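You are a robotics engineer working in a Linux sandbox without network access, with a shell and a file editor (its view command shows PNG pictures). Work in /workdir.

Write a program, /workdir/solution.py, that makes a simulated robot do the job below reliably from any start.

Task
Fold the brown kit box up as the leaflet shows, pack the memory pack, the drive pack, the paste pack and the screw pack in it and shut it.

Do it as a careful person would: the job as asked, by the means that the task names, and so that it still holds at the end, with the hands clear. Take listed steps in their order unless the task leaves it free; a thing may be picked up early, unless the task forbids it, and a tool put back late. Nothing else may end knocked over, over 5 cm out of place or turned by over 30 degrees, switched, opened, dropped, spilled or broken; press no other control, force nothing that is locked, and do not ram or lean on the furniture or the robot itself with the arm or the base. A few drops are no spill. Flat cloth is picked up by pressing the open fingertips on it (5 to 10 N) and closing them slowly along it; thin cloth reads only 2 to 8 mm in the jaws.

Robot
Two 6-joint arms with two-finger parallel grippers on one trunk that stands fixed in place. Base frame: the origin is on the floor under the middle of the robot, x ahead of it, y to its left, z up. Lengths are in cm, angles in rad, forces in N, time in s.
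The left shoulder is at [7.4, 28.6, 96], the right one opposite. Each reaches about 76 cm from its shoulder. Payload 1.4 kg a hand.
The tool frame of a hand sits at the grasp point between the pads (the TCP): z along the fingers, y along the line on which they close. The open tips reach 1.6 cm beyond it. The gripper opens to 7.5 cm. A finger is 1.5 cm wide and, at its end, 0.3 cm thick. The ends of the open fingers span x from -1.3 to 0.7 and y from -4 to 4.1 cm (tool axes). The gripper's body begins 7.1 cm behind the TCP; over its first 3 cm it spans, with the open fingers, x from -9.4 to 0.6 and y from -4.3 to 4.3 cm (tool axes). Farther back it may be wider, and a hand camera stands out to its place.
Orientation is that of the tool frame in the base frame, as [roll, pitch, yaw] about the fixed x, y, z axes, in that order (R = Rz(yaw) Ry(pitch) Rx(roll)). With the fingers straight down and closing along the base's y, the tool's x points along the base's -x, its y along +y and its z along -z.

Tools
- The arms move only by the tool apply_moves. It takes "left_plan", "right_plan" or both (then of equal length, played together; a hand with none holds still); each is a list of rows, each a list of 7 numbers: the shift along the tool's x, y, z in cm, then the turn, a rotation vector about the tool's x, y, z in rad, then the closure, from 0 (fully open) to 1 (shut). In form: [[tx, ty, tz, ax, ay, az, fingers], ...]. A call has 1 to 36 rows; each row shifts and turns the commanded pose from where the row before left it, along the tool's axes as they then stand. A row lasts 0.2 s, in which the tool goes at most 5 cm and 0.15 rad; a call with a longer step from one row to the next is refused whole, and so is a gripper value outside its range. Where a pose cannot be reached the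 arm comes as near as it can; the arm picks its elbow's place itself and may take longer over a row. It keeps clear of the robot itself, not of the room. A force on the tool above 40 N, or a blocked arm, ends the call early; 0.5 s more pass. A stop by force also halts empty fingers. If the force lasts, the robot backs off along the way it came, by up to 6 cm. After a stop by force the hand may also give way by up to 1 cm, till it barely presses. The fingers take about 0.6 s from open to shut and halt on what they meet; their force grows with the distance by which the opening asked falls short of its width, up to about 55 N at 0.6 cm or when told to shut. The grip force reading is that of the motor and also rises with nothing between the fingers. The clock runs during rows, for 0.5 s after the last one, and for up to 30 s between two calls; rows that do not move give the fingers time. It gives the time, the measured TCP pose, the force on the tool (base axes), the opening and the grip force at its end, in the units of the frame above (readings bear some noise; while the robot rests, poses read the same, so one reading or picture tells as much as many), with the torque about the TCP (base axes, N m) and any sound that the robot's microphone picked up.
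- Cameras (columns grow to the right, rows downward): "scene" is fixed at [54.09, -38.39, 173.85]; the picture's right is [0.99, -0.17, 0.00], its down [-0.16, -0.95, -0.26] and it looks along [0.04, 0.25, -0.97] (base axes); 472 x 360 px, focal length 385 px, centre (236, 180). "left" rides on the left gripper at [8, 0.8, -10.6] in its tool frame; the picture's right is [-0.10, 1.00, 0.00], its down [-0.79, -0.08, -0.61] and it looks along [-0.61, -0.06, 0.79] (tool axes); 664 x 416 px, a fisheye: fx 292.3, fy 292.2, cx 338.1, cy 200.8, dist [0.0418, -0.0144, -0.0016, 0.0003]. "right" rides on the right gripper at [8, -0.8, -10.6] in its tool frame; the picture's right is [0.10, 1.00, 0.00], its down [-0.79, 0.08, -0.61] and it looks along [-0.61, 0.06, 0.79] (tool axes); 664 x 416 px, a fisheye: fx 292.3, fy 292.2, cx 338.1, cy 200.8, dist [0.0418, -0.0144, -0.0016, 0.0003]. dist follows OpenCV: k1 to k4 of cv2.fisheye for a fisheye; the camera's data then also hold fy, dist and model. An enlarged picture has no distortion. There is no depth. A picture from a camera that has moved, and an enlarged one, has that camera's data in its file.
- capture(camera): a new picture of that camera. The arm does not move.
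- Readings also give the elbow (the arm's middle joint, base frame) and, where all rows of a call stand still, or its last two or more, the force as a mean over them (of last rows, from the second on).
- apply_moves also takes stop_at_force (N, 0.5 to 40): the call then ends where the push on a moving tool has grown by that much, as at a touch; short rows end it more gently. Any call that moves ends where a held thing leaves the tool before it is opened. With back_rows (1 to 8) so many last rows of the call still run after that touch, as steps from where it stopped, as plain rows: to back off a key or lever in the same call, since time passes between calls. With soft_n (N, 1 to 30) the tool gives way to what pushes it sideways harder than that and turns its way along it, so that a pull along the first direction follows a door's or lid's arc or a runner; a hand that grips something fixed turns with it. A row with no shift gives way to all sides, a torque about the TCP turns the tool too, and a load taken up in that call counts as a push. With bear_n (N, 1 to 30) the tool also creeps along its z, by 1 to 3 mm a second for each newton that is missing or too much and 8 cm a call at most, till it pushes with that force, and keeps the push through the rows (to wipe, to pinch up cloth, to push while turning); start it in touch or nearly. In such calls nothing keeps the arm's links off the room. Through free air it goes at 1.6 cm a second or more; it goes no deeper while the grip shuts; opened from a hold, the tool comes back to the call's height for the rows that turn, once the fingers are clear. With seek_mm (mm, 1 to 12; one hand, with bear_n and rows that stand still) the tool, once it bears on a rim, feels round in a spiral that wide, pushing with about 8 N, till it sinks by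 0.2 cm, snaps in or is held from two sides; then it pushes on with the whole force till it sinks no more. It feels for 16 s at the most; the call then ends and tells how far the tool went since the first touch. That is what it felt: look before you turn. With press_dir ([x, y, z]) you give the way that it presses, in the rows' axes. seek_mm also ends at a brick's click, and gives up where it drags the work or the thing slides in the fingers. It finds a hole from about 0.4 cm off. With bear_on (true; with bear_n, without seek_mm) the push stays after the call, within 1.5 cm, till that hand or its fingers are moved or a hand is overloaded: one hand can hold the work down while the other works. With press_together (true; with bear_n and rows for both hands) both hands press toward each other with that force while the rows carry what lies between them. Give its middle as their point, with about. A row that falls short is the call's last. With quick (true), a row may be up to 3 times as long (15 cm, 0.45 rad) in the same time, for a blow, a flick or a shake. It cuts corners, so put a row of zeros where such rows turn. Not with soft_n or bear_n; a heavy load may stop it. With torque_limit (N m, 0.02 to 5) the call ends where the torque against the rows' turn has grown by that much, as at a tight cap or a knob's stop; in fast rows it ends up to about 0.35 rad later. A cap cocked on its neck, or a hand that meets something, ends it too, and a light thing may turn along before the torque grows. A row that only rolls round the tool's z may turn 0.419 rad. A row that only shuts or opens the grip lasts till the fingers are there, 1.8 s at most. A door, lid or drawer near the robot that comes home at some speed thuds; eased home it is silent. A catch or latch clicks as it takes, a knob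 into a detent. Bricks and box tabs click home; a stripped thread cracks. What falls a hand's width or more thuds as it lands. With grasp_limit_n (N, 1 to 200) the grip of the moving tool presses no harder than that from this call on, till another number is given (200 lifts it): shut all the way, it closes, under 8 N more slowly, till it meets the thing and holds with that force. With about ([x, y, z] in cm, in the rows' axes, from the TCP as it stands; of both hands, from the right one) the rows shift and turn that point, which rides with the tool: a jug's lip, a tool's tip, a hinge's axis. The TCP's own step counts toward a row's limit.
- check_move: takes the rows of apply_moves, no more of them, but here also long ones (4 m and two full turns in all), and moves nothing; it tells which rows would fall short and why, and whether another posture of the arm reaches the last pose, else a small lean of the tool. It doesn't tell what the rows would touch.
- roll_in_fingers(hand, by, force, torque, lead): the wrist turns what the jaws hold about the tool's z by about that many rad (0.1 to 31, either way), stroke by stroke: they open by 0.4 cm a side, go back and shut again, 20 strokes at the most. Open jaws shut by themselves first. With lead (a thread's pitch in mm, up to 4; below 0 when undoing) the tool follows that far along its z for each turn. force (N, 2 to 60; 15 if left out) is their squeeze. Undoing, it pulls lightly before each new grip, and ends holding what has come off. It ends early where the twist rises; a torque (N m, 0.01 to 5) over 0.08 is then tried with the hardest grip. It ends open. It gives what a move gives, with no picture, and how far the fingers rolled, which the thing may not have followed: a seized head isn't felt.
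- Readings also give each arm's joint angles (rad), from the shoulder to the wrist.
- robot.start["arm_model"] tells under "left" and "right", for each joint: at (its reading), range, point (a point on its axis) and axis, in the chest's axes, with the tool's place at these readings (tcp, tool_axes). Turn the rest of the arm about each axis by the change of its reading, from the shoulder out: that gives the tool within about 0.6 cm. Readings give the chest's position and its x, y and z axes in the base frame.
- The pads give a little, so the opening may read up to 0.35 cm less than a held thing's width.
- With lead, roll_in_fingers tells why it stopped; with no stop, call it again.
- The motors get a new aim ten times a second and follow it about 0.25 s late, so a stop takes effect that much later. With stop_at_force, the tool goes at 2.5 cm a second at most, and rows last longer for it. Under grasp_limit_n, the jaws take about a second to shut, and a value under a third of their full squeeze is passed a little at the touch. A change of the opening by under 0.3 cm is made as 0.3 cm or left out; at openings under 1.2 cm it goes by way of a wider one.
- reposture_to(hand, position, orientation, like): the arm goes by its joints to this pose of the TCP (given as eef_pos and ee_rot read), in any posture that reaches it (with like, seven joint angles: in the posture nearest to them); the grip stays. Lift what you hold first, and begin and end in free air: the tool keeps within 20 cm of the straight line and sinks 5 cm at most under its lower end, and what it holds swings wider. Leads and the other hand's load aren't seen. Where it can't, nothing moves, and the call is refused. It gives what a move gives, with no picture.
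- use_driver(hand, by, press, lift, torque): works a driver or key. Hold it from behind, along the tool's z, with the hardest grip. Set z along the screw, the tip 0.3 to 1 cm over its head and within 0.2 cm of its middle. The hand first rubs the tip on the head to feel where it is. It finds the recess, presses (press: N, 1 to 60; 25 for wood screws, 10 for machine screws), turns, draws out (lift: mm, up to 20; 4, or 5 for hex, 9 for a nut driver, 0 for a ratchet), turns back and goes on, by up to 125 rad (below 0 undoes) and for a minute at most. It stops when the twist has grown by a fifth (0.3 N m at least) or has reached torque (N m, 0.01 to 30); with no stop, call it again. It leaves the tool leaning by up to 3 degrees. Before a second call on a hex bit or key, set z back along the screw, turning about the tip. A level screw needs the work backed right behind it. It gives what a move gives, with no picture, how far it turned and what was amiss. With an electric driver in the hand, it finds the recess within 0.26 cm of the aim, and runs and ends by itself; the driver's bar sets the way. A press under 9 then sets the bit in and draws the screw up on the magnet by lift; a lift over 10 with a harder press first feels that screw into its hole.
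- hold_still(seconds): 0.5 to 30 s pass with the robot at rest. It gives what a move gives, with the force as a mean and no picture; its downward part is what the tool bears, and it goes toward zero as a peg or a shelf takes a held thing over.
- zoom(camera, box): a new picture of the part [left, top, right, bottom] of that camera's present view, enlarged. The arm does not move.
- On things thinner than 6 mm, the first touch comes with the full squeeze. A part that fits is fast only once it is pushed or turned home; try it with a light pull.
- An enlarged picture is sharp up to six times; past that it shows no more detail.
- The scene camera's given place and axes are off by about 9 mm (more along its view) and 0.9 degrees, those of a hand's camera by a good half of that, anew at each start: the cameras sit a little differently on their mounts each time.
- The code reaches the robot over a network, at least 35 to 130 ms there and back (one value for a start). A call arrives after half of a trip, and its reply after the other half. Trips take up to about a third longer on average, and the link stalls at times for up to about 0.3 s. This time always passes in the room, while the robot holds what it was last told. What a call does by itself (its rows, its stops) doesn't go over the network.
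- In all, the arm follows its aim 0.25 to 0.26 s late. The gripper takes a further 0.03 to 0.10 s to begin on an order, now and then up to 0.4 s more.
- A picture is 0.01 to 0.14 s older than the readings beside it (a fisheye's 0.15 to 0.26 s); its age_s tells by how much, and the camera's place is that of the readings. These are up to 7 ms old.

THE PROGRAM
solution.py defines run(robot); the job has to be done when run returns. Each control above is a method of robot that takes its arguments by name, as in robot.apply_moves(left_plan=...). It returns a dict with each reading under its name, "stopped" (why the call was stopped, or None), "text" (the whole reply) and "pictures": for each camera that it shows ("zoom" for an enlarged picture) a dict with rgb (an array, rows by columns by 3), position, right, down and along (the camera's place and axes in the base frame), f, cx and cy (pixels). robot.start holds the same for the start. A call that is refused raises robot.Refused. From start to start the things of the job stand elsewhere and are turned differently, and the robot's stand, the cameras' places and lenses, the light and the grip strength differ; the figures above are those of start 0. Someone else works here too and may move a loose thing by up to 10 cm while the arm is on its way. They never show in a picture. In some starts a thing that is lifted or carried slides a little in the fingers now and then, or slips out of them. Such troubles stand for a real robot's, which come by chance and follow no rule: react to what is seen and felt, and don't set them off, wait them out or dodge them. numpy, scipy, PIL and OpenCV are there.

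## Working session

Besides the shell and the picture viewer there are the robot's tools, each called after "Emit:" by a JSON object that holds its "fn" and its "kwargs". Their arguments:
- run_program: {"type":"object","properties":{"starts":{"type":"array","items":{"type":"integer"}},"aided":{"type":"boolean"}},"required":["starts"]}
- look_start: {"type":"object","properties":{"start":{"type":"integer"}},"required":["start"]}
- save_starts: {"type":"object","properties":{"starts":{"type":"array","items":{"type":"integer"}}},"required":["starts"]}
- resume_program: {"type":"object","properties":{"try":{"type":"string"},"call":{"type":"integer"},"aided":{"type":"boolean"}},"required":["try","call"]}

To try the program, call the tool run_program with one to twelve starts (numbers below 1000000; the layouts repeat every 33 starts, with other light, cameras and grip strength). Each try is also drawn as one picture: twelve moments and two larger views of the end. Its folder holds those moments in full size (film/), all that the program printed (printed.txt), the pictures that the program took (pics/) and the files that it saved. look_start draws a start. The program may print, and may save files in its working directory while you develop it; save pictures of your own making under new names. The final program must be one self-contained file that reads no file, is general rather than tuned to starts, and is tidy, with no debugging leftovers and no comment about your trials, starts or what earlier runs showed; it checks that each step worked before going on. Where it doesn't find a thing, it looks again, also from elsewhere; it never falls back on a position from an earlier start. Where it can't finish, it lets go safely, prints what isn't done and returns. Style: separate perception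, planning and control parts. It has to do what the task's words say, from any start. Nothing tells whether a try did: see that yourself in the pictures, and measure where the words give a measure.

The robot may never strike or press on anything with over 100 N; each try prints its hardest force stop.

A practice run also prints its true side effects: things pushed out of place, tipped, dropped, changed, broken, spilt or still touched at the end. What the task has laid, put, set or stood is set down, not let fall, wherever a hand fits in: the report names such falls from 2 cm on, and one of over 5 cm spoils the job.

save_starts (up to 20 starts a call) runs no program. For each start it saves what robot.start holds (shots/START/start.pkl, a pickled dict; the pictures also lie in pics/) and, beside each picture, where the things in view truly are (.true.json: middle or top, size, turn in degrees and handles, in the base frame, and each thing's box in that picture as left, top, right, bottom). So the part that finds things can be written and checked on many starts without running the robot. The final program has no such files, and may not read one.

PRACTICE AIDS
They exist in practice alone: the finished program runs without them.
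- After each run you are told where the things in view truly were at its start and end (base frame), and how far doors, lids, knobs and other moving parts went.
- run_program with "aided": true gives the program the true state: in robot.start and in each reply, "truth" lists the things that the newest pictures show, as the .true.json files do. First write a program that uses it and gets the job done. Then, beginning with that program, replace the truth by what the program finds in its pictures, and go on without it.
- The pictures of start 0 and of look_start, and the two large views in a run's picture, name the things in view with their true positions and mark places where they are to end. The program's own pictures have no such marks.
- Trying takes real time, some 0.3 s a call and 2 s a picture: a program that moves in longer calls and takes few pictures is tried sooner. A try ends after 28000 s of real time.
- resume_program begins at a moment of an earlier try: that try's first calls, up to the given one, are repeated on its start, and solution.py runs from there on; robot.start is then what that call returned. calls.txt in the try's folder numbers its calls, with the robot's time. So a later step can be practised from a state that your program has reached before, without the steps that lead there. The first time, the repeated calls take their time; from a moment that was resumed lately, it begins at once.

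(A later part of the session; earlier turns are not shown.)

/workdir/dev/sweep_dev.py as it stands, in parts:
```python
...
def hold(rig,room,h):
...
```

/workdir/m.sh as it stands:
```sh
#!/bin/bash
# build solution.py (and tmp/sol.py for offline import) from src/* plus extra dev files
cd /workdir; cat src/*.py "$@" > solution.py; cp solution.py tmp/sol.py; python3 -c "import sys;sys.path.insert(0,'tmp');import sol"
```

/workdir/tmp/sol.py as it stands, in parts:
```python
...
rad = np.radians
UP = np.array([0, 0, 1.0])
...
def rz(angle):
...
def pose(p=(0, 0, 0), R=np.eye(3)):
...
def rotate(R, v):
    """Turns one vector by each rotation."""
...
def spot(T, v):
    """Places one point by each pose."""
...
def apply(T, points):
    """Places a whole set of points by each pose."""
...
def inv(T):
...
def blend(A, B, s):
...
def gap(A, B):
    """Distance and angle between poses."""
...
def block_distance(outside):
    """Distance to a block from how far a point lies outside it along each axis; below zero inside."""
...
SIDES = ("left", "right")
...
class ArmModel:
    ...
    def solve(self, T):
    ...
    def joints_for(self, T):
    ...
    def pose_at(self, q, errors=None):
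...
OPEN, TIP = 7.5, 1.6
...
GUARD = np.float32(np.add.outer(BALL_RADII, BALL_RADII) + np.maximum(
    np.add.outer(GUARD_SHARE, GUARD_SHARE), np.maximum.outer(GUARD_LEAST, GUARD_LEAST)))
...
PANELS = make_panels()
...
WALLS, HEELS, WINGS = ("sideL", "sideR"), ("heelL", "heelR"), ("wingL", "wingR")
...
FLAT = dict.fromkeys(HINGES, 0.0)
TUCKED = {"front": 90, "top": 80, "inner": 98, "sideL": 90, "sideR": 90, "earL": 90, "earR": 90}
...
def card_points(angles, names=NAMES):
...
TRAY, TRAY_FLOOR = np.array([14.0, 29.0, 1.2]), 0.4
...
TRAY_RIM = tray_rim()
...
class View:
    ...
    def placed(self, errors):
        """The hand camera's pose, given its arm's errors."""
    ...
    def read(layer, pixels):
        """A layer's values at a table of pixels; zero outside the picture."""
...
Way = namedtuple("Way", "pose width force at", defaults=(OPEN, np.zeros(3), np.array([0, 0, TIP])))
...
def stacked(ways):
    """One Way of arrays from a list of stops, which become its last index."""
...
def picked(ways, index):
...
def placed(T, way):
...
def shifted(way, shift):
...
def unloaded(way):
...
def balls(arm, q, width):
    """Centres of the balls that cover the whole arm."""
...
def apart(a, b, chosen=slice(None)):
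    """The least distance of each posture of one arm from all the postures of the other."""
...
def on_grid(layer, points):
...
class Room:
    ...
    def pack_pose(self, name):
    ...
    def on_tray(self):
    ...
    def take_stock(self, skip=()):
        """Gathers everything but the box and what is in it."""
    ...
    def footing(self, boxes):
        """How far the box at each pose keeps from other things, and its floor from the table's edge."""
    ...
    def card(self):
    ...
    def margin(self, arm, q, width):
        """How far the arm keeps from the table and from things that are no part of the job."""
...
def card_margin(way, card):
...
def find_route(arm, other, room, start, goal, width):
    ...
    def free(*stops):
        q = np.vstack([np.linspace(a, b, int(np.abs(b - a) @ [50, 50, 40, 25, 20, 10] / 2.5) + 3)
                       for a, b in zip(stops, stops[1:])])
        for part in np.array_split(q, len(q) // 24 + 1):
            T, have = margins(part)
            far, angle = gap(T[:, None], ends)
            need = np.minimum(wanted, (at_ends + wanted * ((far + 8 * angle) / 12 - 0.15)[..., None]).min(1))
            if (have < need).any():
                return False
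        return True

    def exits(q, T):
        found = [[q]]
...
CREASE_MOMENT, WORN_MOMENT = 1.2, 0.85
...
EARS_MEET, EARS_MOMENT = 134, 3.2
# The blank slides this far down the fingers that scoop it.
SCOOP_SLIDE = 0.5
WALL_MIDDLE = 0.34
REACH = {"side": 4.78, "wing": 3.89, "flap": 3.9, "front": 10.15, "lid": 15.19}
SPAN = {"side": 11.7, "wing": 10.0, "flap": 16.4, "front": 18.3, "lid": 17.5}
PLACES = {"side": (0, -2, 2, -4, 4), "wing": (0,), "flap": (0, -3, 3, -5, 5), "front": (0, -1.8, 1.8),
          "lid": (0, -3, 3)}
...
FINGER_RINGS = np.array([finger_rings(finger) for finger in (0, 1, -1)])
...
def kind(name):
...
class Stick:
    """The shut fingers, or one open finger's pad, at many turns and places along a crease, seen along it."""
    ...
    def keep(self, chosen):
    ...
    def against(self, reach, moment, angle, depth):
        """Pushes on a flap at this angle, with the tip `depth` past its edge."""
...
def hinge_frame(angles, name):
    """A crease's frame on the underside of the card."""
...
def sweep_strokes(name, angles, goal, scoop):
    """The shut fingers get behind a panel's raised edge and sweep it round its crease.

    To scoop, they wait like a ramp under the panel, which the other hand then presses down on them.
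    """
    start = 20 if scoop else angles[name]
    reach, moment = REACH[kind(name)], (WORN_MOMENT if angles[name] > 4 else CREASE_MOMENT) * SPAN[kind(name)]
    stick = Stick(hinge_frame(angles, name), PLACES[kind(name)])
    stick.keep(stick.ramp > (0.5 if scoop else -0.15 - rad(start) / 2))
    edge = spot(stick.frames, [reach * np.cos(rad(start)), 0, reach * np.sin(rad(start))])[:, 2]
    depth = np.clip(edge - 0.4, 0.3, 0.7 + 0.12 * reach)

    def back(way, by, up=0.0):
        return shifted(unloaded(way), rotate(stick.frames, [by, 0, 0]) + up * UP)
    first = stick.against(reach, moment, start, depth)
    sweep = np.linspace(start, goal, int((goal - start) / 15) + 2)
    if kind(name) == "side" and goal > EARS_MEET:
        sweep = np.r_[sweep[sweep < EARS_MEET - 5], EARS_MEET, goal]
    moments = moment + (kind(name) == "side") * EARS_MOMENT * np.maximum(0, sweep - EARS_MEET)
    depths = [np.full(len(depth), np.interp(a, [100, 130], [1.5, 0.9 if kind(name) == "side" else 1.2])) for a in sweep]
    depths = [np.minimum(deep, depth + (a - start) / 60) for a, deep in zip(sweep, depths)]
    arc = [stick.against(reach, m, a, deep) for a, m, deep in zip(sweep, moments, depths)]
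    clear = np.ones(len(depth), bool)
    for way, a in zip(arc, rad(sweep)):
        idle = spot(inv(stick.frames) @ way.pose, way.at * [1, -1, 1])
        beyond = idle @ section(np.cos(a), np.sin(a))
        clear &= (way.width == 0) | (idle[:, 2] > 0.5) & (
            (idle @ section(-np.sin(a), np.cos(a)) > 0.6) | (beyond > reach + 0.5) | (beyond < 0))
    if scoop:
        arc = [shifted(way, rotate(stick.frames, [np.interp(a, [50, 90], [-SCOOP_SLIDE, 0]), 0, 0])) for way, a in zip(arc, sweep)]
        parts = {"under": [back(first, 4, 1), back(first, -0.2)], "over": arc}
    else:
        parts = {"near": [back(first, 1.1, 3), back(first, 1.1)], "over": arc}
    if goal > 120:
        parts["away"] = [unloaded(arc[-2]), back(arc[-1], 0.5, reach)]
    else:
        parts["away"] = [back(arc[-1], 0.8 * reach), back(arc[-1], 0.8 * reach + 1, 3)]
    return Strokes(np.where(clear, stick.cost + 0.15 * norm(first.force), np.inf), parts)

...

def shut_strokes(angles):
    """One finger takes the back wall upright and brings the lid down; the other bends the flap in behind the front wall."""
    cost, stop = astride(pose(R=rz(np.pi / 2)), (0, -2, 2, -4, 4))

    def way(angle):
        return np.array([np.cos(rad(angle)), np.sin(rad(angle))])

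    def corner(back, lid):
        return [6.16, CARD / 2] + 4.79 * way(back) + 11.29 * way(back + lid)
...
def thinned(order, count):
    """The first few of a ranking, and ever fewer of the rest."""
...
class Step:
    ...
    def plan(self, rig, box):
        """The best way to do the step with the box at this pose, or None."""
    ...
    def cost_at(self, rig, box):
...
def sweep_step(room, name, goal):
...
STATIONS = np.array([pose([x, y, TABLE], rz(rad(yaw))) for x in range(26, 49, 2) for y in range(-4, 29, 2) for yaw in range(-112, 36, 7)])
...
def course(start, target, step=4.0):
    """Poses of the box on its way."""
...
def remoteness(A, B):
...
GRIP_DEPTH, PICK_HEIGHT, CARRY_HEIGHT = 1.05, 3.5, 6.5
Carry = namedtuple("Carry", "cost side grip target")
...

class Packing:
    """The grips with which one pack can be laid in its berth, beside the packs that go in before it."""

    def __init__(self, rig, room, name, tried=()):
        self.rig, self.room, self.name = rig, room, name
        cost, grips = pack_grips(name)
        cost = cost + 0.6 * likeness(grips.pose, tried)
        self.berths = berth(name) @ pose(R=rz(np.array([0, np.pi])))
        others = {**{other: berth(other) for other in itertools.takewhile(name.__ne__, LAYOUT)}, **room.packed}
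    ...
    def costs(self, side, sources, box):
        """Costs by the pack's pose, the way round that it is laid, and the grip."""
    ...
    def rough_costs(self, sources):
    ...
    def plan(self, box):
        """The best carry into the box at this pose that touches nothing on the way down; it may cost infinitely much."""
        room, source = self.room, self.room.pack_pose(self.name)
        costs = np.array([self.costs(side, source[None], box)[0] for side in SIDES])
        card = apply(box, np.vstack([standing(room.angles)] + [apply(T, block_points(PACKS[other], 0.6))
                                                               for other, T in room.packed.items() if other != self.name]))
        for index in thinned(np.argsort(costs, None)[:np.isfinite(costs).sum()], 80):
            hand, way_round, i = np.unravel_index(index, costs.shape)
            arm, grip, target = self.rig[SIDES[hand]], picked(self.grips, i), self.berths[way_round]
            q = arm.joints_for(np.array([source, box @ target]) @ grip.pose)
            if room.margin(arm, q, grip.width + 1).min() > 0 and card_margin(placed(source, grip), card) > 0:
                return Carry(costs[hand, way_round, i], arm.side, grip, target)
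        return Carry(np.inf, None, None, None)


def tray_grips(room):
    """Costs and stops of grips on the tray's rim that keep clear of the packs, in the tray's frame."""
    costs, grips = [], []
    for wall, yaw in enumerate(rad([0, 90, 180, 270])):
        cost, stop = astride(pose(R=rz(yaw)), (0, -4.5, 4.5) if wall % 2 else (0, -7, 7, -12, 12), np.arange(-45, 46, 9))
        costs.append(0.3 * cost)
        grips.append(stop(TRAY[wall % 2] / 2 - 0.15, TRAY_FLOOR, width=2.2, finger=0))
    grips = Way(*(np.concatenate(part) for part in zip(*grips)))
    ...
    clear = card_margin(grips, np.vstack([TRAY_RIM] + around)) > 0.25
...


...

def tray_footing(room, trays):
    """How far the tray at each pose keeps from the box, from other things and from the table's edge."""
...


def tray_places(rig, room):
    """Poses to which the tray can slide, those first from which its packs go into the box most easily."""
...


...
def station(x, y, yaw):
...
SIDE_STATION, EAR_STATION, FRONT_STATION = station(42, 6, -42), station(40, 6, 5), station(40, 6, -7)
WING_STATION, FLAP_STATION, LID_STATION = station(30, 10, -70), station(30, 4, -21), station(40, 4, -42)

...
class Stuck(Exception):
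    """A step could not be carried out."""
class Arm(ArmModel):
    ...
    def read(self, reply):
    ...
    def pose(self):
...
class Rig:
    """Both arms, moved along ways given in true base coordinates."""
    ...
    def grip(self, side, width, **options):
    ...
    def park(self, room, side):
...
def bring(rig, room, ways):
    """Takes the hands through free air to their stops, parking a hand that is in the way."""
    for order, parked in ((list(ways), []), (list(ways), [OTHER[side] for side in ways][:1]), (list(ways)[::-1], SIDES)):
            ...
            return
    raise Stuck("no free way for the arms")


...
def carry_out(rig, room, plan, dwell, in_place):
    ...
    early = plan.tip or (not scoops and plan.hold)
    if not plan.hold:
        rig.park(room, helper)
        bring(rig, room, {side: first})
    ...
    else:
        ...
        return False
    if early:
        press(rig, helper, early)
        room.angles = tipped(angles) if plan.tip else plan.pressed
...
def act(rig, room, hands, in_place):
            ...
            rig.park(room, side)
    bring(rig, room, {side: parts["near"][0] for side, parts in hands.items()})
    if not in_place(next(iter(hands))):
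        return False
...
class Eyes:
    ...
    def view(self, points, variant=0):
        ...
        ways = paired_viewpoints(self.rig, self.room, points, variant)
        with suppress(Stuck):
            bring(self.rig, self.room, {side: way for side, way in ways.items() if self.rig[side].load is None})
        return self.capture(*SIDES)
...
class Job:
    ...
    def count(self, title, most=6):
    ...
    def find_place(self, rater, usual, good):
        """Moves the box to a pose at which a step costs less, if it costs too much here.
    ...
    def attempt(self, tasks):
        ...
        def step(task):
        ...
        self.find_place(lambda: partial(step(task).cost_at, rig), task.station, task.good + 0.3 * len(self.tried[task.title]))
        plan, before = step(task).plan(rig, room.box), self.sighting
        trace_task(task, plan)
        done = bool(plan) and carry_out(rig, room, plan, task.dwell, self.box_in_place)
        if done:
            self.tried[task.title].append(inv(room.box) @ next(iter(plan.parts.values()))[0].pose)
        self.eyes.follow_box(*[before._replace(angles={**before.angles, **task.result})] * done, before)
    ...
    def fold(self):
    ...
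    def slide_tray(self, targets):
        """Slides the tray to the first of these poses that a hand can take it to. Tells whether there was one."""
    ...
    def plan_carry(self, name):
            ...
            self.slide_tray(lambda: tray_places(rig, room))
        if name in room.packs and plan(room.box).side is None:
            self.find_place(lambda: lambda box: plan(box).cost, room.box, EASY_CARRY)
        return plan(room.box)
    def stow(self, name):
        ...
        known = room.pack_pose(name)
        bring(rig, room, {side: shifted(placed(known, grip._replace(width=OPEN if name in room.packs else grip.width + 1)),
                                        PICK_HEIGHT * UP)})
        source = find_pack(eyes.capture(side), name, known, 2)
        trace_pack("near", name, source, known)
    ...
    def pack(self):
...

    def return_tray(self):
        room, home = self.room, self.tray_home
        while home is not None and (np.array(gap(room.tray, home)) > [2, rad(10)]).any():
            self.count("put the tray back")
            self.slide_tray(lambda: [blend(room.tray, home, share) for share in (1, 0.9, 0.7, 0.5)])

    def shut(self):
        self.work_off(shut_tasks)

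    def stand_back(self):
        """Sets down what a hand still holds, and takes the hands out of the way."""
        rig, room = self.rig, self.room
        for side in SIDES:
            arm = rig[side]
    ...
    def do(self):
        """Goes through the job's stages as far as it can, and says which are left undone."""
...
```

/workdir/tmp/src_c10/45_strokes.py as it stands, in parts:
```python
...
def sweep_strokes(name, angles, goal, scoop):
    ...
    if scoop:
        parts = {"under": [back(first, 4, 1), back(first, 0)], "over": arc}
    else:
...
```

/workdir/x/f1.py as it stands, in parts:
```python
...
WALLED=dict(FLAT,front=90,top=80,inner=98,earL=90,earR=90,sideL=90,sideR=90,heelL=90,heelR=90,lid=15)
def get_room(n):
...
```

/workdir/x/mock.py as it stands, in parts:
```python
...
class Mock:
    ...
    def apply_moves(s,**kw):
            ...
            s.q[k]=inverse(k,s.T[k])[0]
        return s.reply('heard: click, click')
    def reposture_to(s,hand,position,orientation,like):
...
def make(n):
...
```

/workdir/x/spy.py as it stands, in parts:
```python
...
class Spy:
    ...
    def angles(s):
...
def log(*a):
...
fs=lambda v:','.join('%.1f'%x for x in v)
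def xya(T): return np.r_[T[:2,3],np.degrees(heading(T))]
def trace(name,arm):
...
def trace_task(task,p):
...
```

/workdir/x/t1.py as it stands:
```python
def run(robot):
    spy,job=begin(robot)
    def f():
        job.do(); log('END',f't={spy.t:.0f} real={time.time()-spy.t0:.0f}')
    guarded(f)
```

```bash
cd /workdir; for s in 4 20; do grep -A14 -m1 'TASK fold flap' runs/066_start$s/log.txt | grep -v check | cut -c1-92; done; grep -A17 -m1 'TASK fold wingL' runs/066_start20/log.txt | grep -v check| cut -c1-92
```

```text
TASK fold flap to 112 left cost 3.2 z -0.0,-0.6,-0.8 hold -3.5,16.0,-16.1 t=1538 real=2155
  . under m -0.1,0.1,-0.0 f 0.4,-0.6,-0.8 [27.3,6.0,-14] 
  . hold m -0.2,-0.4,-0.7 f 0.4,-0.7,-14.1 [27.3,6.4,-14 TILT13] flap=22
  . ~ m 0.0,-0.0,0.1 f -0.0,-3.3,3.6 [27.3,6.4,-14 TILT13] flap=24
  . ~ m 0.0,-0.0,0.1 f -0.2,-3.2,3.5 [27.3,6.4,-14 TILT13] flap=36
  . ~ m -0.0,-0.1,0.1 f -0.2,-3.5,2.9 [27.3,6.4,-14 TILT13] flap=50
  . ~ m -0.2,-0.5,0.3 f -0.1,-3.1,2.0 [27.3,6.4,-14 TILT13] flap=71
  . ~ m 0.2,0.1,-0.0 f -0.2,-4.4,0.3 [27.3,6.4,-14 TILT13] flap=72
  . ~ m 0.2,0.2,-0.4 f -0.6,-3.9,0.6 [27.3,6.4,-14 TILT13] flap=80
  . ~ m 0.1,0.2,-0.3 f -0.6,-4.1,0.9 [27.3,6.4,-14 TILT13] flap=94
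  . ~ m -0.1,-0.3,-0.0 f -0.2,-3.4,0.0 [27.3,6.4,-14 TILT13] flap=114
  . over m -0.1,-0.3,-0.0 f -0.2,-3.4,0.0 [27.3,6.4,-14 TILT13] flap=114
  . away m 0.0,0.2,-0.1 f 0.1,-1.1,-0.8 [27.3,6.4,-14 TILT13] flap=67
  . through m 0.1,0.2,-0.1 f 0.1,-1.1,-0.8 [27.1,6.3,-15] flap=67
TASK fold flap to 112 left cost 2.9 z -0.0,-0.6,-0.8 hold -3.5,16.0,-16.1 t=1045 real=1549
  . under m -0.0,0.1,0.1 f -0.2,-0.8,-0.6 [35.4,1.5,-7] 
  . hold m -0.3,-0.4,-0.5 f 0.1,-0.3,-14.6 [35.4,1.9,-7 TILT15] flap=24
  . ~ m -0.0,-0.0,0.2 f 0.5,-3.4,3.3 [35.4,1.9,-7 TILT15] flap=26
  . ~ m -0.0,-0.0,0.1 f 0.3,-3.5,2.7 [35.4,1.9,-7 TILT15] flap=36
  . ~ m -0.0,-0.3,0.2 f -0.0,-3.3,2.4 [35.4,1.9,-7 TILT15] flap=53
  . ~ m -0.2,-0.4,0.1 f -0.3,-3.8,3.0 [35.4,1.9,-7 TILT15] flap=69
  . ~ m -0.2,-0.3,-0.0 f -0.3,-4.5,1.2 [35.4,1.9,-7 TILT15] flap=78
  . ~ m -0.1,-0.2,-0.1 f 0.1,-3.6,0.6 [35.4,1.9,-7 TILT15] flap=91
  . ~ m -0.1,-0.1,-0.1 f -0.0,-3.6,-0.7 [35.4,1.9,-7 TILT15] flap=100
  . ~ m 0.1,0.2,-0.2 f 0.2,-3.9,-2.3 [35.4,1.9,-7 TILT15] flap=110
  . over m 0.0,0.1,-0.2 f 0.2,-3.4,-1.9 [35.4,1.9,-7 TILT15] flap=111
  . away m 0.1,-0.1,0.1 f -0.2,0.2,-0.2 [35.4,1.9,-7 TILT15] flap=64
  . through m 0.1,-0.0,0.1 f -0.0,-0.2,-0.6 [35.3,1.5,-7] flap=64
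TASK fold wingL to 166 left cost 1.8 z 0.6,-0.0,-0.8 hold -3.5,16.0,-10.0 t=899 real=1333
  . under m -0.7,-0.1,-0.0 f 4.9,1.3,-3.8 [31.2,9.9,-71] 
  . hold m 0.3,-0.4,-0.6 f 0.4,-0.6,-8.9 [31.9,9.9,-70 TILT14] wingL=15
  . ~ m -0.4,-0.1,0.1 f 5.4,0.9,-0.6 [31.9,9.9,-70 TILT14] wingL=15
  . ~ m -0.5,-0.0,-0.2 f 7.5,0.7,2.4 [31.9,9.9,-71 TILT14] wingL=22
  . ~ m 0.7,0.1,0.6 f 1.8,0.3,1.3 [31.9,9.9,-71 TILT14] wingL=62
  . ~ m 0.1,-0.0,-0.1 f 3.7,0.3,0.1 [31.9,9.9,-71 TILT14] wingL=62
  . ~ m -0.1,0.0,-0.3 f 3.6,-0.3,2.7 [31.9,9.9,-71 TILT14] wingL=69
  . ~ m -0.3,-0.1,-0.4 f 4.5,-0.2,1.6 [31.9,9.9,-71 TILT14] wingL=81
  . ~ m -0.1,0.2,-0.1 f 3.9,-0.6,1.3 [31.9,9.9,-71 TILT14] wingL=99
  . ~ m 0.2,-0.1,0.0 f 3.1,-0.3,0.2 [31.9,9.9,-71 TILT14] wingL=118
  . ~ m -0.2,-0.1,-0.4 f 3.4,-0.6,-0.2 [31.9,9.9,-71 TILT14] wingL=136
  . ~ m -0.3,-0.2,-0.2 f 3.4,-0.3,-0.8 [31.9,9.9,-71 TILT14] wingL=146
  . ~ m -0.3,-0.1,0.0 f 3.8,0.2,-2.0 [32.0,9.9,-71 TILT14] wingL=160
  . over m -0.2,-0.1,0.0 f 3.4,0.1,-1.6 [32.0,9.9,-71 TILT14] wingL=161
  . away m -0.1,-0.0,-0.0 f 1.1,0.6,-0.8 [32.0,9.9,-71 TILT14] wingL=97
  . through m -0.1,-0.0,-0.0 f 1.1,0.6,-0.8 [31.6,9.8,-71 TILT4] wingL=96
```

```bash
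cd /workdir; for s in 0 4 13 20; do grep -v check runs/066_start$s/log.txt | grep -A7 -E 'TASK fold (wing|front|side. to 88)' | grep -E 'TASK|under|~' | python3 -c "
import sys,re
out='';n=0
for l in sys.stdin:
    w=l.split()
    if w[0]=='TASK': out+='\n$s %s %s z%s'%(w[2],w[5][0],w[9]); n=0
    elif n<3: out+=' %s m%s f%s %s'%(w[1][0],w[3],w[5],w[-1].split('=')[-1] if '=' in w[-1] else ''); n+=1
print(out,end='')"; done | sed 's/0\./\./g' | cut -c1-150
cd x; cat > g1.py <<'EOF'
from f1 import *
room=get_room(0); rig=Rig(R); room.packs={}; room.take_stock(skip=['tray'])
room.angles={**FLAT,**TUCKED,'heelL':88,'heelR':88,'lid':17}
for name in WINGS:
    p=sweep_step(room,name,166).plan(rig,station(31,10,-71)); w=p.parts['under'][-1]
    print(name,w.width,(apply(w.pose,FINGER_RINGS[0].reshape(-1,3))[:4,2]-74).round(2),fs(spot(inv(station(31,10,-71))@w.pose,w.at)))
EOF
timeout 100 python3 g1.py
```

```text
0 sideR r z-.4,.7,-.6 u m-.1,.0,-.2 f.2,-.2,-.1  ~ m.2,.1,-.2 f-1.2,-.6,3.5 12 ~ m-.2,.1,.5 f1.1,-.3,.2 
0 sideR r z-.4,.7,-.6 u m-.0,.1,-.0 f.1,.5,-.3  ~ m-.2,.4,.7 f.9,-.8,-.5  ~ m-.0,-.4,-.4 f.2,.3,1.5 
0 sideR r z-.4,.7,-.6 u m.1,-.0,-.0 f-.2,.3,-.5  ~ m-.2,.3,.6 f.4,.2,-.9  ~ m-.1,-.2,-.2 f-.2,.3,-.2 
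0 sideR r z-.4,.7,-.6 u m.0,-.0,-.1 f-.0,.1,-.0  ~ m.4,.1,-.3 f-1.3,-.8,4.0 14 ~ m.3,.1,.0 f-3.0,-.7,3.7 29
0 sideL l z.6,-.4,-.7 u m-.3,-.3,-.1 f1.1,-.4,-1.4  ~ m-.3,-.1,-.0 f2.3,-.2,2.2 7 ~ m.6,.2,.6 f1.2,-.9,-2.2 
0 sideL l z.6,-.4,-.7 u m-.3,-.4,-.1 f.1,.8,1.0  ~ m-.1,-.1,-.1 f1.0,.1,2.9 12 ~ m-.2,-.0,.1 f3.0,-.6,1.4 26
13 sideR r z-.4,.7,-.6 u m-.1,-.0,-.0 f.1,-.2,-.1  ~ m-.1,-.2,-.1 f-1.1,-.2,2.8 18 ~ m.1,-.3,-.3 f-2.6,1.2,3.3 30
13 sideL l z.6,-.0,-.8 u m-.2,-.3,-.1 f.6,-.0,-.4  ~ m-.1,-.4,-.0 f1.0,.3,2.1 11 ~ m-.2,.2,-.1 f2.4,-.2,1.2 18
13 front r z.0,.6,-.8 u m-.2,.0,-.2 f.1,-.4,.3  ~ m-.1,.1,-.0 f.2,.8,1.7 13 ~ m-.0,.0,-.0 f-.0,1.0,1.2 26
13 wingL l z.6,-.0,-.8 u m-.1,-.1,-.2 f.0,-.0,.1  ~ m-.2,-.0,-.2 f1.3,-.2,3.1 14 ~ m-.2,-.1,-.2 f2.3,-.1,3.0 28
13 wingR r z-.6,.4,-.7 u m.1,-.1,-.0 f-.3,.3,-.4  ~ m.3,.2,-.2 f-1.6,-.7,4.1 13 ~ m.2,.2,-.0 f-3.1,-1.0,3.9 28
20 sideR r z-.4,.7,-.6 u m-.1,-.2,-.3 f.3,-.1,.5  ~ m.1,-.1,-.2 f-1.2,-.1,2.9 16 ~ m.3,-.1,-.3 f-2.8,-.1,2.9 26
20 sideL l z.6,.0,-.8 u m-.0,-.1,-.2 f-1.5,.1,1.7  ~ m-.0,-.2,.0 f1.8,.4,2.0 16 ~ m-.2,-.1,-.1 f2.3,.1,2.3 26
20 front r z.0,.6,-.8 u m-.3,-.1,-.1 f-.4,-.5,.2  ~ m-.3,-.1,-.1 f.0,.5,2.6 12 ~ m-.2,-.1,-.0 f.3,1.5,1.5 25
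20 wingL l z.6,-.0,-.8 u m-.7,-.1,-.0 f4.9,1.3,-3.8  ~ m-.4,-.1,.1 f5.4,.9,-.6 15 ~ m-.5,-.0,-.2 f7.5,.7,2.4 22
20 wingR r z-.7,.4,-.6 u m-.1,-.3,-.4 f.7,-.5,.8  ~ m-.1,-.2,-.2 f-.4,-.5,3.5 14 ~ m.1,-.0,-.3 f-1.5,-.6,3.9 24
wingL 7.5 [2.77 2.77 2.49 2.49] -11.8,17.9,0.5
wingR 0.0 [0.18 0.18 0.59 0.59] 11.7,17.9,0.6Traceback (most recent call last):
  File "<string>", line 6, in <module>
    if w[0]=='TASK': out+='\n4 %s %s z%s'%(w[2],w[5][0],w[9]); n=0
                                                        ~^^^
IndexError: list index out of range
```

```bash
cd /workdir; cat > x/ed.py <<'EOF'
def sub(f,a,b,n=1):
    s=open(f).read(); assert s.count(a)>=1,(f,a); assert n==0 or s.count(a)==n,(f,a,s.count(a)); open(f,'w').write(s.replace(a,b))
def cut(f,a,b,new):
    s=open(f).read(); i=s.index(a); j=s.index(b,i) if b else len(s); open(f,'w').write(s[:i]+new+s[j:])
G,M,P,PL,V,S,MV,PK,T,C,SK,L,J=['/workdir/src/%s.py'%n for n in ('10_geometry','20_models','30_perception','40_planning','42_viewing','45_strokes','47_moving','48_packing','49_tasks','50_control','55_skills','57_looking','60_job')]
EOF
cd x; python3 - <<'EOF'
from ed import *
cut(S,'    start = 20 if scoop','    clear = np.ones(len(depth), bool)','''    start = (27 if PANELS[name].parent == "floor" else 23) if scoop else angles[name]
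    reach = REACH[kind(name)]
    stick = Stick(hinge_frame(angles, name), PLACES[kind(name)])
    stick.keep(stick.ramp > (0.5 if scoop else -0.15 - rad(start) / 2))
    edge = spot(stick.frames, [reach * np.cos(rad(start)), 0, reach * np.sin(rad(start))])[:, 2]
    deepest = max(1.4, 0.7 + 0.12 * reach)
    depth = np.clip(edge - 0.4, 0.3, deepest + 0.3 * scoop)

    def back(way, by, up=0.0):
        return shifted(unloaded(way), rotate(stick.frames, [by, 0, 0]) + up * UP)

    def push(angle):
        moment = SPAN[kind(name)] * (WORN_MOMENT if angles[name] > 4 else np.interp(angle, [25, 70], [CREASE_MOMENT, WORN_MOMENT]))
        moment += (name in WALLS) * EARS_MOMENT * max(0, angle - EARS_MEET)
        most = np.interp(angle, [40, 70, 100, 130], [deepest + 0.3, deepest, deepest, 0.9 if name in WALLS else 1.2])
        way = stick.against(reach, moment, angle, np.minimum(most, depth + (angle - start) / 60))
        lowest = (stick.corners @ way.pose[:, 2, :3, None]).min((1, 2)) + way.pose[:, 2, 3]
        return shifted(way, np.outer(np.maximum(0, 0.25 + 0.15 * scoop - lowest), UP))

    sweep = np.linspace(start, goal, int((goal - start) / 15) + 2)
    if name in WALLS and goal > EARS_MEET:
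        sweep = np.r_[sweep[sweep < EARS_MEET - 5], EARS_MEET, goal]
    arc = [push(angle) for angle in sweep]
    first = arc[0]
''')
sub(S,'back(first, -0.2)','back(first, 0)')
sub(S,'SCOOP_SLIDE = 0.5','SCOOP_SLIDE = 0.4')
EOF
cd ..; ./m.sh x/spy.py x/t1.py; cd x; cat > g1.py <<'EOF'
from f1 import *
import sol
room=get_room(0); rig=Rig(R); room.packs={}; room.take_stock(skip=['tray'])
room.angles={**FLAT,**TUCKED,'heelL':88,'heelR':88,'lid':17,'wingL':95,'wingR':95}
st=sweep_step(room,'flap',112)
def row(a): return 'yaw %4d '%a+' | '.join(' '.join('%3.1f'%min(9,st.cost_at(rig,station(x,y,a))) for y in (-4,2,8,14)) for x in (26,32,38,44))
with Pool(2) as p: print('\n'.join(p.map(row,(-49,-35,-21,-7,7,21))).replace('9.0',' . '))
EOF
OPENBLAS_NUM_THREADS=1 timeout 500 python3 g1.py
```

```text
yaw  -49 3.2 3.7 4.5  .  | 3.8 4.7  .   .  |  .   .   .   .  |  .   .   .   . 
yaw  -35 2.6 2.6 4.2  .  | 2.9 3.7  .   .  | 3.7  .   .   .  |  .   .   .   . 
yaw  -21 2.5 2.5 3.0  .  | 2.5 2.6  .   .  | 2.7 3.1  .   .  | 3.2  .   .   . 
yaw   -7 2.5 2.5 3.1  .  | 2.5 2.6 3.2  .  | 2.6 2.8  .   .  | 2.7 3.7  .   . 
yaw    7 3.0 2.8 4.1  .  | 2.5 2.6 3.1  .  | 2.5 2.5 3.7  .  | 2.5 2.8  .   . 
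yaw   21  .   .   .   .  | 4.6 4.2  .   .  | 3.0 2.7 3.2  .  | 2.7 2.5 3.3  . 
```

```bash
cd /workdir/x; export OPENBLAS_NUM_THREADS=1; timeout 570 python3 mock.py 13 4 1 2 6 12 17 23 2>&1 | cut -c1-300
```

```text
13 t 719 T16 M9 NP0 NT0 cpu 85 STUCK no free way for the arms after CARRY drive left 1.7 ('1.6,0.0,-0.2', '0.6,0.0,-0.8') t=712 real=68

 4 t 815 T18 M10 NP0 NT0 cpu 73 
 1 t 825 T18 M10 NP0 NT0 cpu 62 
 2 t 822 T18 M10 NP0 NT0 cpu 69 
 6 t 563 T20 M5 NP6 NT0 cpu 64 STUCK could not fold flap to 112 after TASK fold flap to 112 NO PLAN

12 t 788 T18 M8 NP0 NT0 cpu 51 
17 t 851 T18 M9 NP0 NT0 cpu 72 
23 t 852 T18 M11 NP0 NT0 cpu 75 
```

```bash
cd /workdir; for n in 6 13; do grep -E '^(TASK|move|CARRY|TRAY)' tmp/mock/$n/log.txt | cut -c1-60 | sed 's/TASK //; s/ cost//; s/ z.*//' | tail -11 | tr '\n' ';'; echo; done; cd x; cat > g1.py <<'EOF'
from f1 import *
room=get_room(6); rig=Rig(R)
room.angles={**FLAT,**TUCKED,'heelL':88,'heelR':88,'lid':17,'wingL':95,'wingR':95}
st=sweep_step(room,'flap',112)
B=STATIONS[room.footing(STATIONS)>1.0]; B=B[np.argsort(remoteness(B,FLAP_STATION))][:60]
def f(b): return st.cost_at(rig,b)
with Pool(2) as p: c=np.array(p.map(f,B))
print(xya(room.tray),len(B)); print([(*xya(b).round().astype(int).tolist(),round(float(k),1)) for b,k in zip(B,c) if k<9][:20]); print([xya(b).round().astype(int).tolist() for b in B[:8]])
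EOF
OPENBLAS_NUM_THREADS=1 timeout 500 python3 g1.py
```

```text
move 34.0,18.0,-14.0 via 34.0,18.0,-14.0 pinch {'l': [9.0, -;tuck the inner wall in right 1.9;move 34.0,16.0,-70.0 via 34.0,16.0,-70.0 pinch {'l': [-9.0, ;fold wingL to 166 left 2.3;fold wingR to 166 right 2.2;fold flap to 112 NO PLAN;fold flap to 112 NO PLAN;fold flap to 112 NO PLAN;fold flap to 112 NO PLAN;fold flap to 112 NO PLAN;fold flap to 112 NO PLAN;
move 30.0,10.0,-49.0 via 30.0,10.0,-49.0 pinch {'l': [9.0, -;fold wingL to 166 left 1.8;move 28.0,12.0,-63.0 via 28.0,12.0,-63.0 pinch {'l': [9.0, -;fold wingR to 166 right 2.2;move 30.0,4.0,-28.0 via 30.0,4.0,-28.0 pinch {'l': [9.0, -0.;fold flap to 112 left 3.0;move 34.0,6.0,-42.0 via 34.0,6.0,-42.0 pinch {'l': [9.0, -0.;crease the back wall left 1.5;CARRY screw right 0.3 ('0.1,0.0,-0.2', '0.3,0.0,-1.0') t=677;CARRY paste left 2.8 ('-1.8,0.0,-0.1', '0.4,0.1,-0.9') t=692;CARRY drive left 1.7 ('1.6,0.0,-0.2', '0.6,0.0,-0.8') t=712 ;
[ 42.73 -10.85 -18.83] 60
[]
[[38, 14, -21], [36, 16, -21], [36, 14, -14], [40, 14, -21], [38, 16, -21], [34, 14, -7], [34, 16, -14], [38, 14, -14]]
```

```bash
cd /workdir/x; cat > g2.py <<'EOF'
from mock import *
m,job=make(13); r=job.room
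for k in SIDES: job.rig.park(r,k)
r.angles=dict(WALLED,wingL=94,wingR=94,flap=64,back=30); r.box=station(34,6,-42)
fr=sol.find_route
def spy_route(arm,other,room,start,goal,width):
    o=fr(arm,other,room,start,goal,width)
    if o is None:
        T=arm.pose_at(np.array([start,goal])); print(arm.side,'w',width,'q',start,goal,'card',card_margin(Way(T,width),room.card()),'things',room.margin(arm,np.array([start,goal]),width),'apart',apart(balls(arm,np.array([start,goal]),width),balls(other,other.q,other.width)[None]),'stretch',arm.solve(T)[1],T[1,:3,3])
    return o
sol.find_route=spy_route
try: job.pack()
except Stuck as e: print(e)
print(os.popen('grep CARRY log.txt').read())
EOF
OPENBLAS_NUM_THREADS=1 timeout 500 python3 g2.py
```

```text
CARRY screw right 0.3 ('0.1,0.0,-0.2', '0.3,0.0,-1.0') t=7 real=3
CARRY paste left 2.5 ('-1.8,0.0,-0.1', '0.4,0.1,-0.9') t=22 real=5
CARRY drive left 1.7 ('1.6,0.0,-0.2', '0.5,0.0,-0.8') t=42 real=9
CARRY memory left 2.9 ('-0.9,0.0,-0.2', '0.4,0.0,-0.9') t=58 real=13
```

```bash
cd /workdir/x; python3 - <<'EOF'
s=open('g2.py').read()
s=s.replace("r.angles=dict(WALLED,wingL=94,wingR=94,flap=64,back=30); r.box=station(34,6,-42)\n","").replace("try: job.pack()","try: job.fold(); job.pack()").replace("print(os.popen('grep CARRY log.txt').read())","")
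open('g2.py','w').write(s)
EOF
OPENBLAS_NUM_THREADS=1 timeout 500 python3 g2.py | cut -c1-260 | tail -5
```

```text
left w 7.5 q [-0.32  0.85  1.56  1.16  1.16  0.7 ] [ 0.43  0.33  1.6   1.17  1.74 -0.1 ] card [0.86 9.  ] things [ 6.03 19.01] apart [ 6.17 -8.48] stretch [10.95 11.65] [36.32 19.8  93.56]
left w 7.5 q [ 0.57  0.68  1.48  0.96  1.14 -1.77] [ 0.32  1.01  1.13  0.29  1.45 -0.14] card [ 0.78 -0.46] things [8.49 2.47] apart [28.42 41.96] stretch [9.68 5.09] [62.61  9.61 79.77]
left w 7.5 q [ 0.57  0.68  1.48  0.96  1.14 -1.77] [ 0.32  1.01  1.13  0.29  1.45 -0.14] card [ 0.78 -0.46] things [8.49 2.47] apart [28.42 41.96] stretch [9.68 5.09] [62.61  9.61 79.77]
left w 7.5 q [-0.32 -0.07  2.    1.02  1.58  0.03] [ 0.32  1.01  1.13  0.29  1.45 -0.14] card [ 9.   -0.46] things [20.68  2.47] apart [44.87 41.96] stretch [18.97  5.09] [62.61  9.61 79.77]
no free way for the arms
```

```bash
cd /workdir/x; python3 - <<'EOF'
from ed import *
sub(SK,'''parking a hand that is in the way."""''','''parking a hand that is in the way. Tells whether they got there."""''')
sub(SK,'''            return
    raise Stuck("no free way for the arms")''','''            return True
    trace("NO WAY", rig[next(iter(ways))])
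    return False''')
cut(SK,'''    if not plan.hold:
        rig.park''','''    if early:
''','''    ways = {helper: plan.hold[0], side: first} if plan.hold else {side: first}
    if not plan.hold:
        rig.park(room, helper)
    elif plan.tip or (early and "tipped" in plan.pressed):
        rig.park(room, side)
        ways = {helper: early[0]}
    if not (bring(rig, room, ways) and in_place(next(iter(ways)))):
        return False
''')
sub(SK,'''    bring(rig, room, {side: parts["near"][0] for side, parts in hands.items()})
    if not in_place(next(iter(hands))):''','''    if not (bring(rig, room, {side: parts["near"][0] for side, parts in hands.items()}) and in_place(next(iter(hands)))):''')
sub(L,'''        with suppress(Stuck):
            bring(''','''        bring(''')
sub(J,'''        if done:
            self.tried[task.title]''','''        if plan:
            self.tried[task.title]''')
sub(J,'''        bring(rig, room, {side: shifted(placed(known, grip._replace(width=OPEN if name in room.packs else grip.width + 1)),
                                        PICK_HEIGHT * UP)})
''','''        if not bring(rig, room, {side: hovering(room, name, grip)}):
            return self.tried[name].append(grip.pose)
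''')
sub(PK,'''class Packing:''','''def hovering(room, name, grip):
    """The stop above a pack from which the hand looks at it once more."""
    return shifted(placed(room.pack_pose(name), grip._replace(width=OPEN if name in room.packs else grip.width + 1)), PICK_HEIGHT * UP)


class Packing:''')
sub(PK,'''            if room.margin(arm, q, grip.width + 1).min() > 0 and card_margin(placed(source, grip), card) > 0:
''','''            picks = stacked([placed(source, grip), hovering(room, self.name, grip)])
            if room.margin(arm, q, grip.width + 1).min() > 0 and card_margin(picks, card).min() > 0.7 * (self.name in room.packs):
''')
cut(PK,'def tray_footing',None,'''def tray_footing(room, trays, box):
    """How far the tray at each pose keeps from the box at this pose, from other things and from the table's edge."""
    rim = apply(trays, TRAY_RIM[TRAY_RIM[:, 2] > 1][::2])
    card = apply(inv(trays) @ box, card_points(room.angles)[::3])
    return np.min([on_grid(room.free, rim).min(-1), on_grid(room.inland, rim).min(-1) + 1,
                   block_distance(np.abs(card[..., :2]) - TRAY[:2] / 2).min(-1) - 0.5], 0)


def tray_places(room):
    steps = np.array(list(itertools.product(np.arange(-27, 13, 3), np.arange(-21, 22, 3), rad(np.arange(-60, 61, 15)))))
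    trays = pose(room.tray[:3, 3] + steps * [1, 1, 0], room.tray[:3, :3] @ rz(steps[:, 2]))
    return trays[tray_footing(room, trays, room.box) > 1.5]


def slidable(room, trays):
    """Some of these ranked poses to which the tray's way is free."""
    least = min(0.5, tray_footing(room, room.tray, room.box) - 0.3)
    return [T for T in trays[thinned(np.arange(len(trays)), 60)] if tray_footing(room, course(room.tray, T, 2), room.box).min() > least]


def places_aside(room, box):
    """Poses of the tray that leave room for the box at this pose, the nearest first."""
    trays = tray_places(room)
    trays = trays[tray_footing(room, trays, box) > 3]
    return slidable(room, trays[np.argsort(remoteness(trays, room.tray))])


def places_at_hand(rig, room):
    """Poses of the tray, those first from which its packs go into the box most easily."""
    trays = tray_places(room)
    cost = 0.1 * remoteness(trays, room.tray)
    for rank, name in enumerate(name for name in LAYOUT if name in room.on_tray()):
        sources = trays @ inv(room.tray) @ room.packs[name]
        cost += np.minimum(Packing(rig, room, name).rough_costs(sources), 6 if rank else np.inf)
        trays, cost = (part[np.argsort(cost)[:min(300, np.isfinite(cost).sum())]] for part in (trays, cost))
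    return slidable(room, trays)
''')
sub(J,'tray_places(rig, room)','places_at_hand(rig, room)')
sub(J,'''        plan, before = step(task).plan(rig, room.box), self.sighting
        trace_task(task, plan)
''','''        plan, before = step(task).plan(rig, room.box), self.sighting
        trace_task(task, plan)
        if not plan and tray_footing(room, room.tray, task.station) < 2:
            self.slide_tray(lambda: places_aside(room, task.station))
''')
cut(J,'    def return_tray','    def shut','''    def return_tray(self):
        room, home = self.room, self.tray_home

        def hindrance(box):
            card = apply(inv(course(room.tray, home, 2)) @ box, card_points(room.angles)[::3])
            return 0 if block_distance(np.abs(card[..., :2]) - TRAY[:2] / 2).min() > 0.8 else np.inf

        while home is not None and (np.array(gap(room.tray, home)) > [2, rad(10)]).any():
            self.count("put the tray back")
            self.find_place(lambda: hindrance, LID_STATION, 0)
            self.slide_tray(lambda: [blend(room.tray, home, share) for share in (1, 0.9, 0.7, 0.5)])

''')
sub(T,'station(30, 4, -21)','station(31, 3, -14)')
EOF
cd ..; ./m.sh x/spy.py x/t1.py; cd x; export OPENBLAS_NUM_THREADS=1; timeout 570 python3 mock.py 6 13 30 19 27 31 2>&1 | cut -c1-500;  grep -E '^(TASK|move|CARRY|TRAY)' ../tmp/mock/6/log.txt | cut -c1-44 | sed 's/TASK //; s/ cost//; s/ z.*//; s/ via.*//' | tail -18 | tr '\n' ';'
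```

```text
 6 t 823 T18 M9 NP0 NT0 cpu 77 
13 t 774 T16 M9 NP0 NT0 cpu 224 STUCK could not pack the drive after CARRY drive left 7.1 ('4.3,0.0,-0.2', '0.7,-0.1,-0.7') t=774 real=203

30 t 796 T18 M9 NP0 NT0 cpu 84 
19 t 886 T18 M14 NP0 NT0 cpu 81 
27 t 842 T18 M11 NP0 NT0 cpu 71 
31 t 826 T18 M10 NP0 NT0 cpu 88 
fold front to 88 right 1.5;move 34.0,18.0,-14.0;tuck the inner wall in right 1.9;move 34.0,16.0,-70.0;fold wingL to 166 left 2.3;fold wingR to 166 right 2.2;move 36.0,12.0,14.0;move 36.0,12.0,14.0;fold flap to 112 left 4.6;move 36.0,16.0,-42.0;move 36.0,16.0,-42.0;crease the back wall left 1.2;CARRY screw right 0.4 ('0.1,0.0,-0.2', '0.3,;CARRY paste right 1.9 ('2.2,0.0,-0.1', '0.4,;CARRY drive left 0.2 ('0.1,0.0,-0.2', '0.3,0;CARRY memory left 1.6 ('0.2,0.0,-0.2', '0.4,;shut the lid left 2.8;press the lid level left 0.0;
```

```bash
cd /workdir/x; grep -A40 'CARRY drive' ../tmp/mock/13/log.txt | cut -c1-100 | grep -v '^  \.' | head -14; OPENBLAS_NUM_THREADS=1 timeout 400 python3 g2.py | cut -c1-260 | tail -9 | head -4
```

```text
CARRY drive left 4.1 ('4.3,0.0,-0.2', '0.7,-0.1,-0.7') t=732 real=86
  !! 733.800000000028 550 heard: click, click']
  !! 735.8000000000285 551 heard: click, click']
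  NO WAY m 0.0,-0.1,0.1 f -0.2,0.1,-0.5 
TRAY 57.1,0.7,-28.7 -> 57.1,0.7,-28.7 {'r': ([-5.0, -14.0], '0.0,0.0,-1.0')}
  !! 738.200000000029 552 heard: click, click']
  !! 739.2000000000293 553 heard: click, click']
  !! 739.8000000000294 554 heard: click, click']
  !! 740.0000000000294 555 heard: click, click']
  !! 740.6000000000296 556 heard: click, click']
  !! 740.8000000000296 557 heard: click, click']
  !! 741.4000000000298 558 heard: click, click']
  !! 743.4000000000302 559 heard: click, click']
  !! 744.4000000000304 560 heard: click, click']
left w 7.5 q [ 0.36  0.63  1.03  1.1   1.7  -0.19] [ 0.3   1.05  1.15  0.1   1.36 -0.08] card [6.09 0.72] things [6.99 1.62] apart [40.88 41.84] stretch [4.06 5.33] [64.84  8.49 79.61]
left w 7.5 q [-0.32 -0.07  2.    1.02  1.58  0.03] [ 0.3   1.05  1.15  0.1   1.36 -0.08] card [9.   0.72] things [20.68  1.62] apart [44.97 41.84] stretch [18.97  5.33] [64.84  8.49 79.61]
left w 7.5 q [-0.32 -0.07  2.    1.02  1.58  0.03] [ 0.3   1.05  1.15  0.1   1.36 -0.08] card [9.   0.72] things [20.68  1.62] apart [44.97 41.84] stretch [18.97  5.33] [64.84  8.49 79.61]
left w 7.5 q [-0.32 -0.07  2.    1.02  1.58  0.03] [ 0.3   1.05  1.15  0.1   1.36 -0.08] card [9.   0.72] things [20.68  1.62] apart [44.97 41.84] stretch [18.97  5.33] [64.84  8.49 79.61]
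```

```bash
cd /workdir/x; python3 - <<'EOF'
from ed import *
cut(PK,'''        for index in thinned(np.argsort(costs, None)''','''def tray_grips''','''        best, least = Carry(np.inf, None, None, None), np.array([0.8, 2.2]) * (self.name in room.packs)
        for index in thinned(np.argsort(costs, None)[:np.isfinite(costs).sum()], 80):
            hand, way_round, i = np.unravel_index(index, costs.shape)
            if costs.flat[index] >= best.cost:
                break
            arm, grip, target = self.rig[SIDES[hand]], picked(self.grips, i), self.berths[way_round]
            q = arm.joints_for(np.array([source, box @ target]) @ grip.pose)
            clear = card_margin(stacked([placed(source, grip), hovering(room, self.name, grip)]), card).min()
            cost = costs.flat[index] + 2 * max(0, least[1] - clear)
            if cost < best.cost and clear > least[0] and room.margin(arm, q, grip.width + 1).min() > 0:
                best = Carry(cost, arm.side, grip, target)
        return best


''')
sub(PK,'''    return slidable(room, trays)
''','''    return slidable(room, trays) if (remoteness(trays[:1], room.tray) > 2).all() else []
''')
sub(J,'''        if name in room.packs and plan(room.box).side is None:
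''','''        if name in room.packs:
''')
EOF
sed -i "s/return s.reply('heard: click, click')/return s.reply()/" mock.py; cd ..; ./m.sh x/spy.py x/t1.py; cd x; export OPENBLAS_NUM_THREADS=1; timeout 570 python3 mock.py 13 7 16 3 2>&1 | cut -c1-500;  grep -E '^(TASK|move|CARRY|TRAY)' ../tmp/mock/13/log.txt | cut -c1-44 | sed 's/TASK //; s/ cost//; s/ z.*//; s/ via.*//' | tail -9 | tr '\n' ';'
```

```text
13 t 887 T20 M11 NP0 NT0 cpu 109 
 7 t 794 T20 M6 NP0 NT0 cpu 75 
16 t 830 T20 M9 NP0 NT0 cpu 86 
 3 t 877 T20 M10 NP0 NT0 cpu 90 
CARRY paste left 2.8 ('-1.8,0.0,-0.1', '0.4,;move 32.0,4.0,-49.0;CARRY drive left 1.3 ('0.3,0.0,-0.2', '0.5,0;TRAY 57.1,0.7,-28.7 -> 48.1,-8.3,-43.7 {'r':;CARRY memory right 1.5 ('0.1,0.0,-0.2', '0.3;TRAY 48.1,-8.3,-43.7 -> 57.1,0.7,-28.7 {'r':;move 36.0,8.0,-42.0;shut the lid left 2.1;press the lid level left 0.0;
```

```bash
cd /workdir; sed -i 's/spy,job=begin(robot)/spy,job=begin(robot,assist=False)/' x/t1.py; ./m.sh x/spy.py x/t1.py
```

```text
(no output)
```

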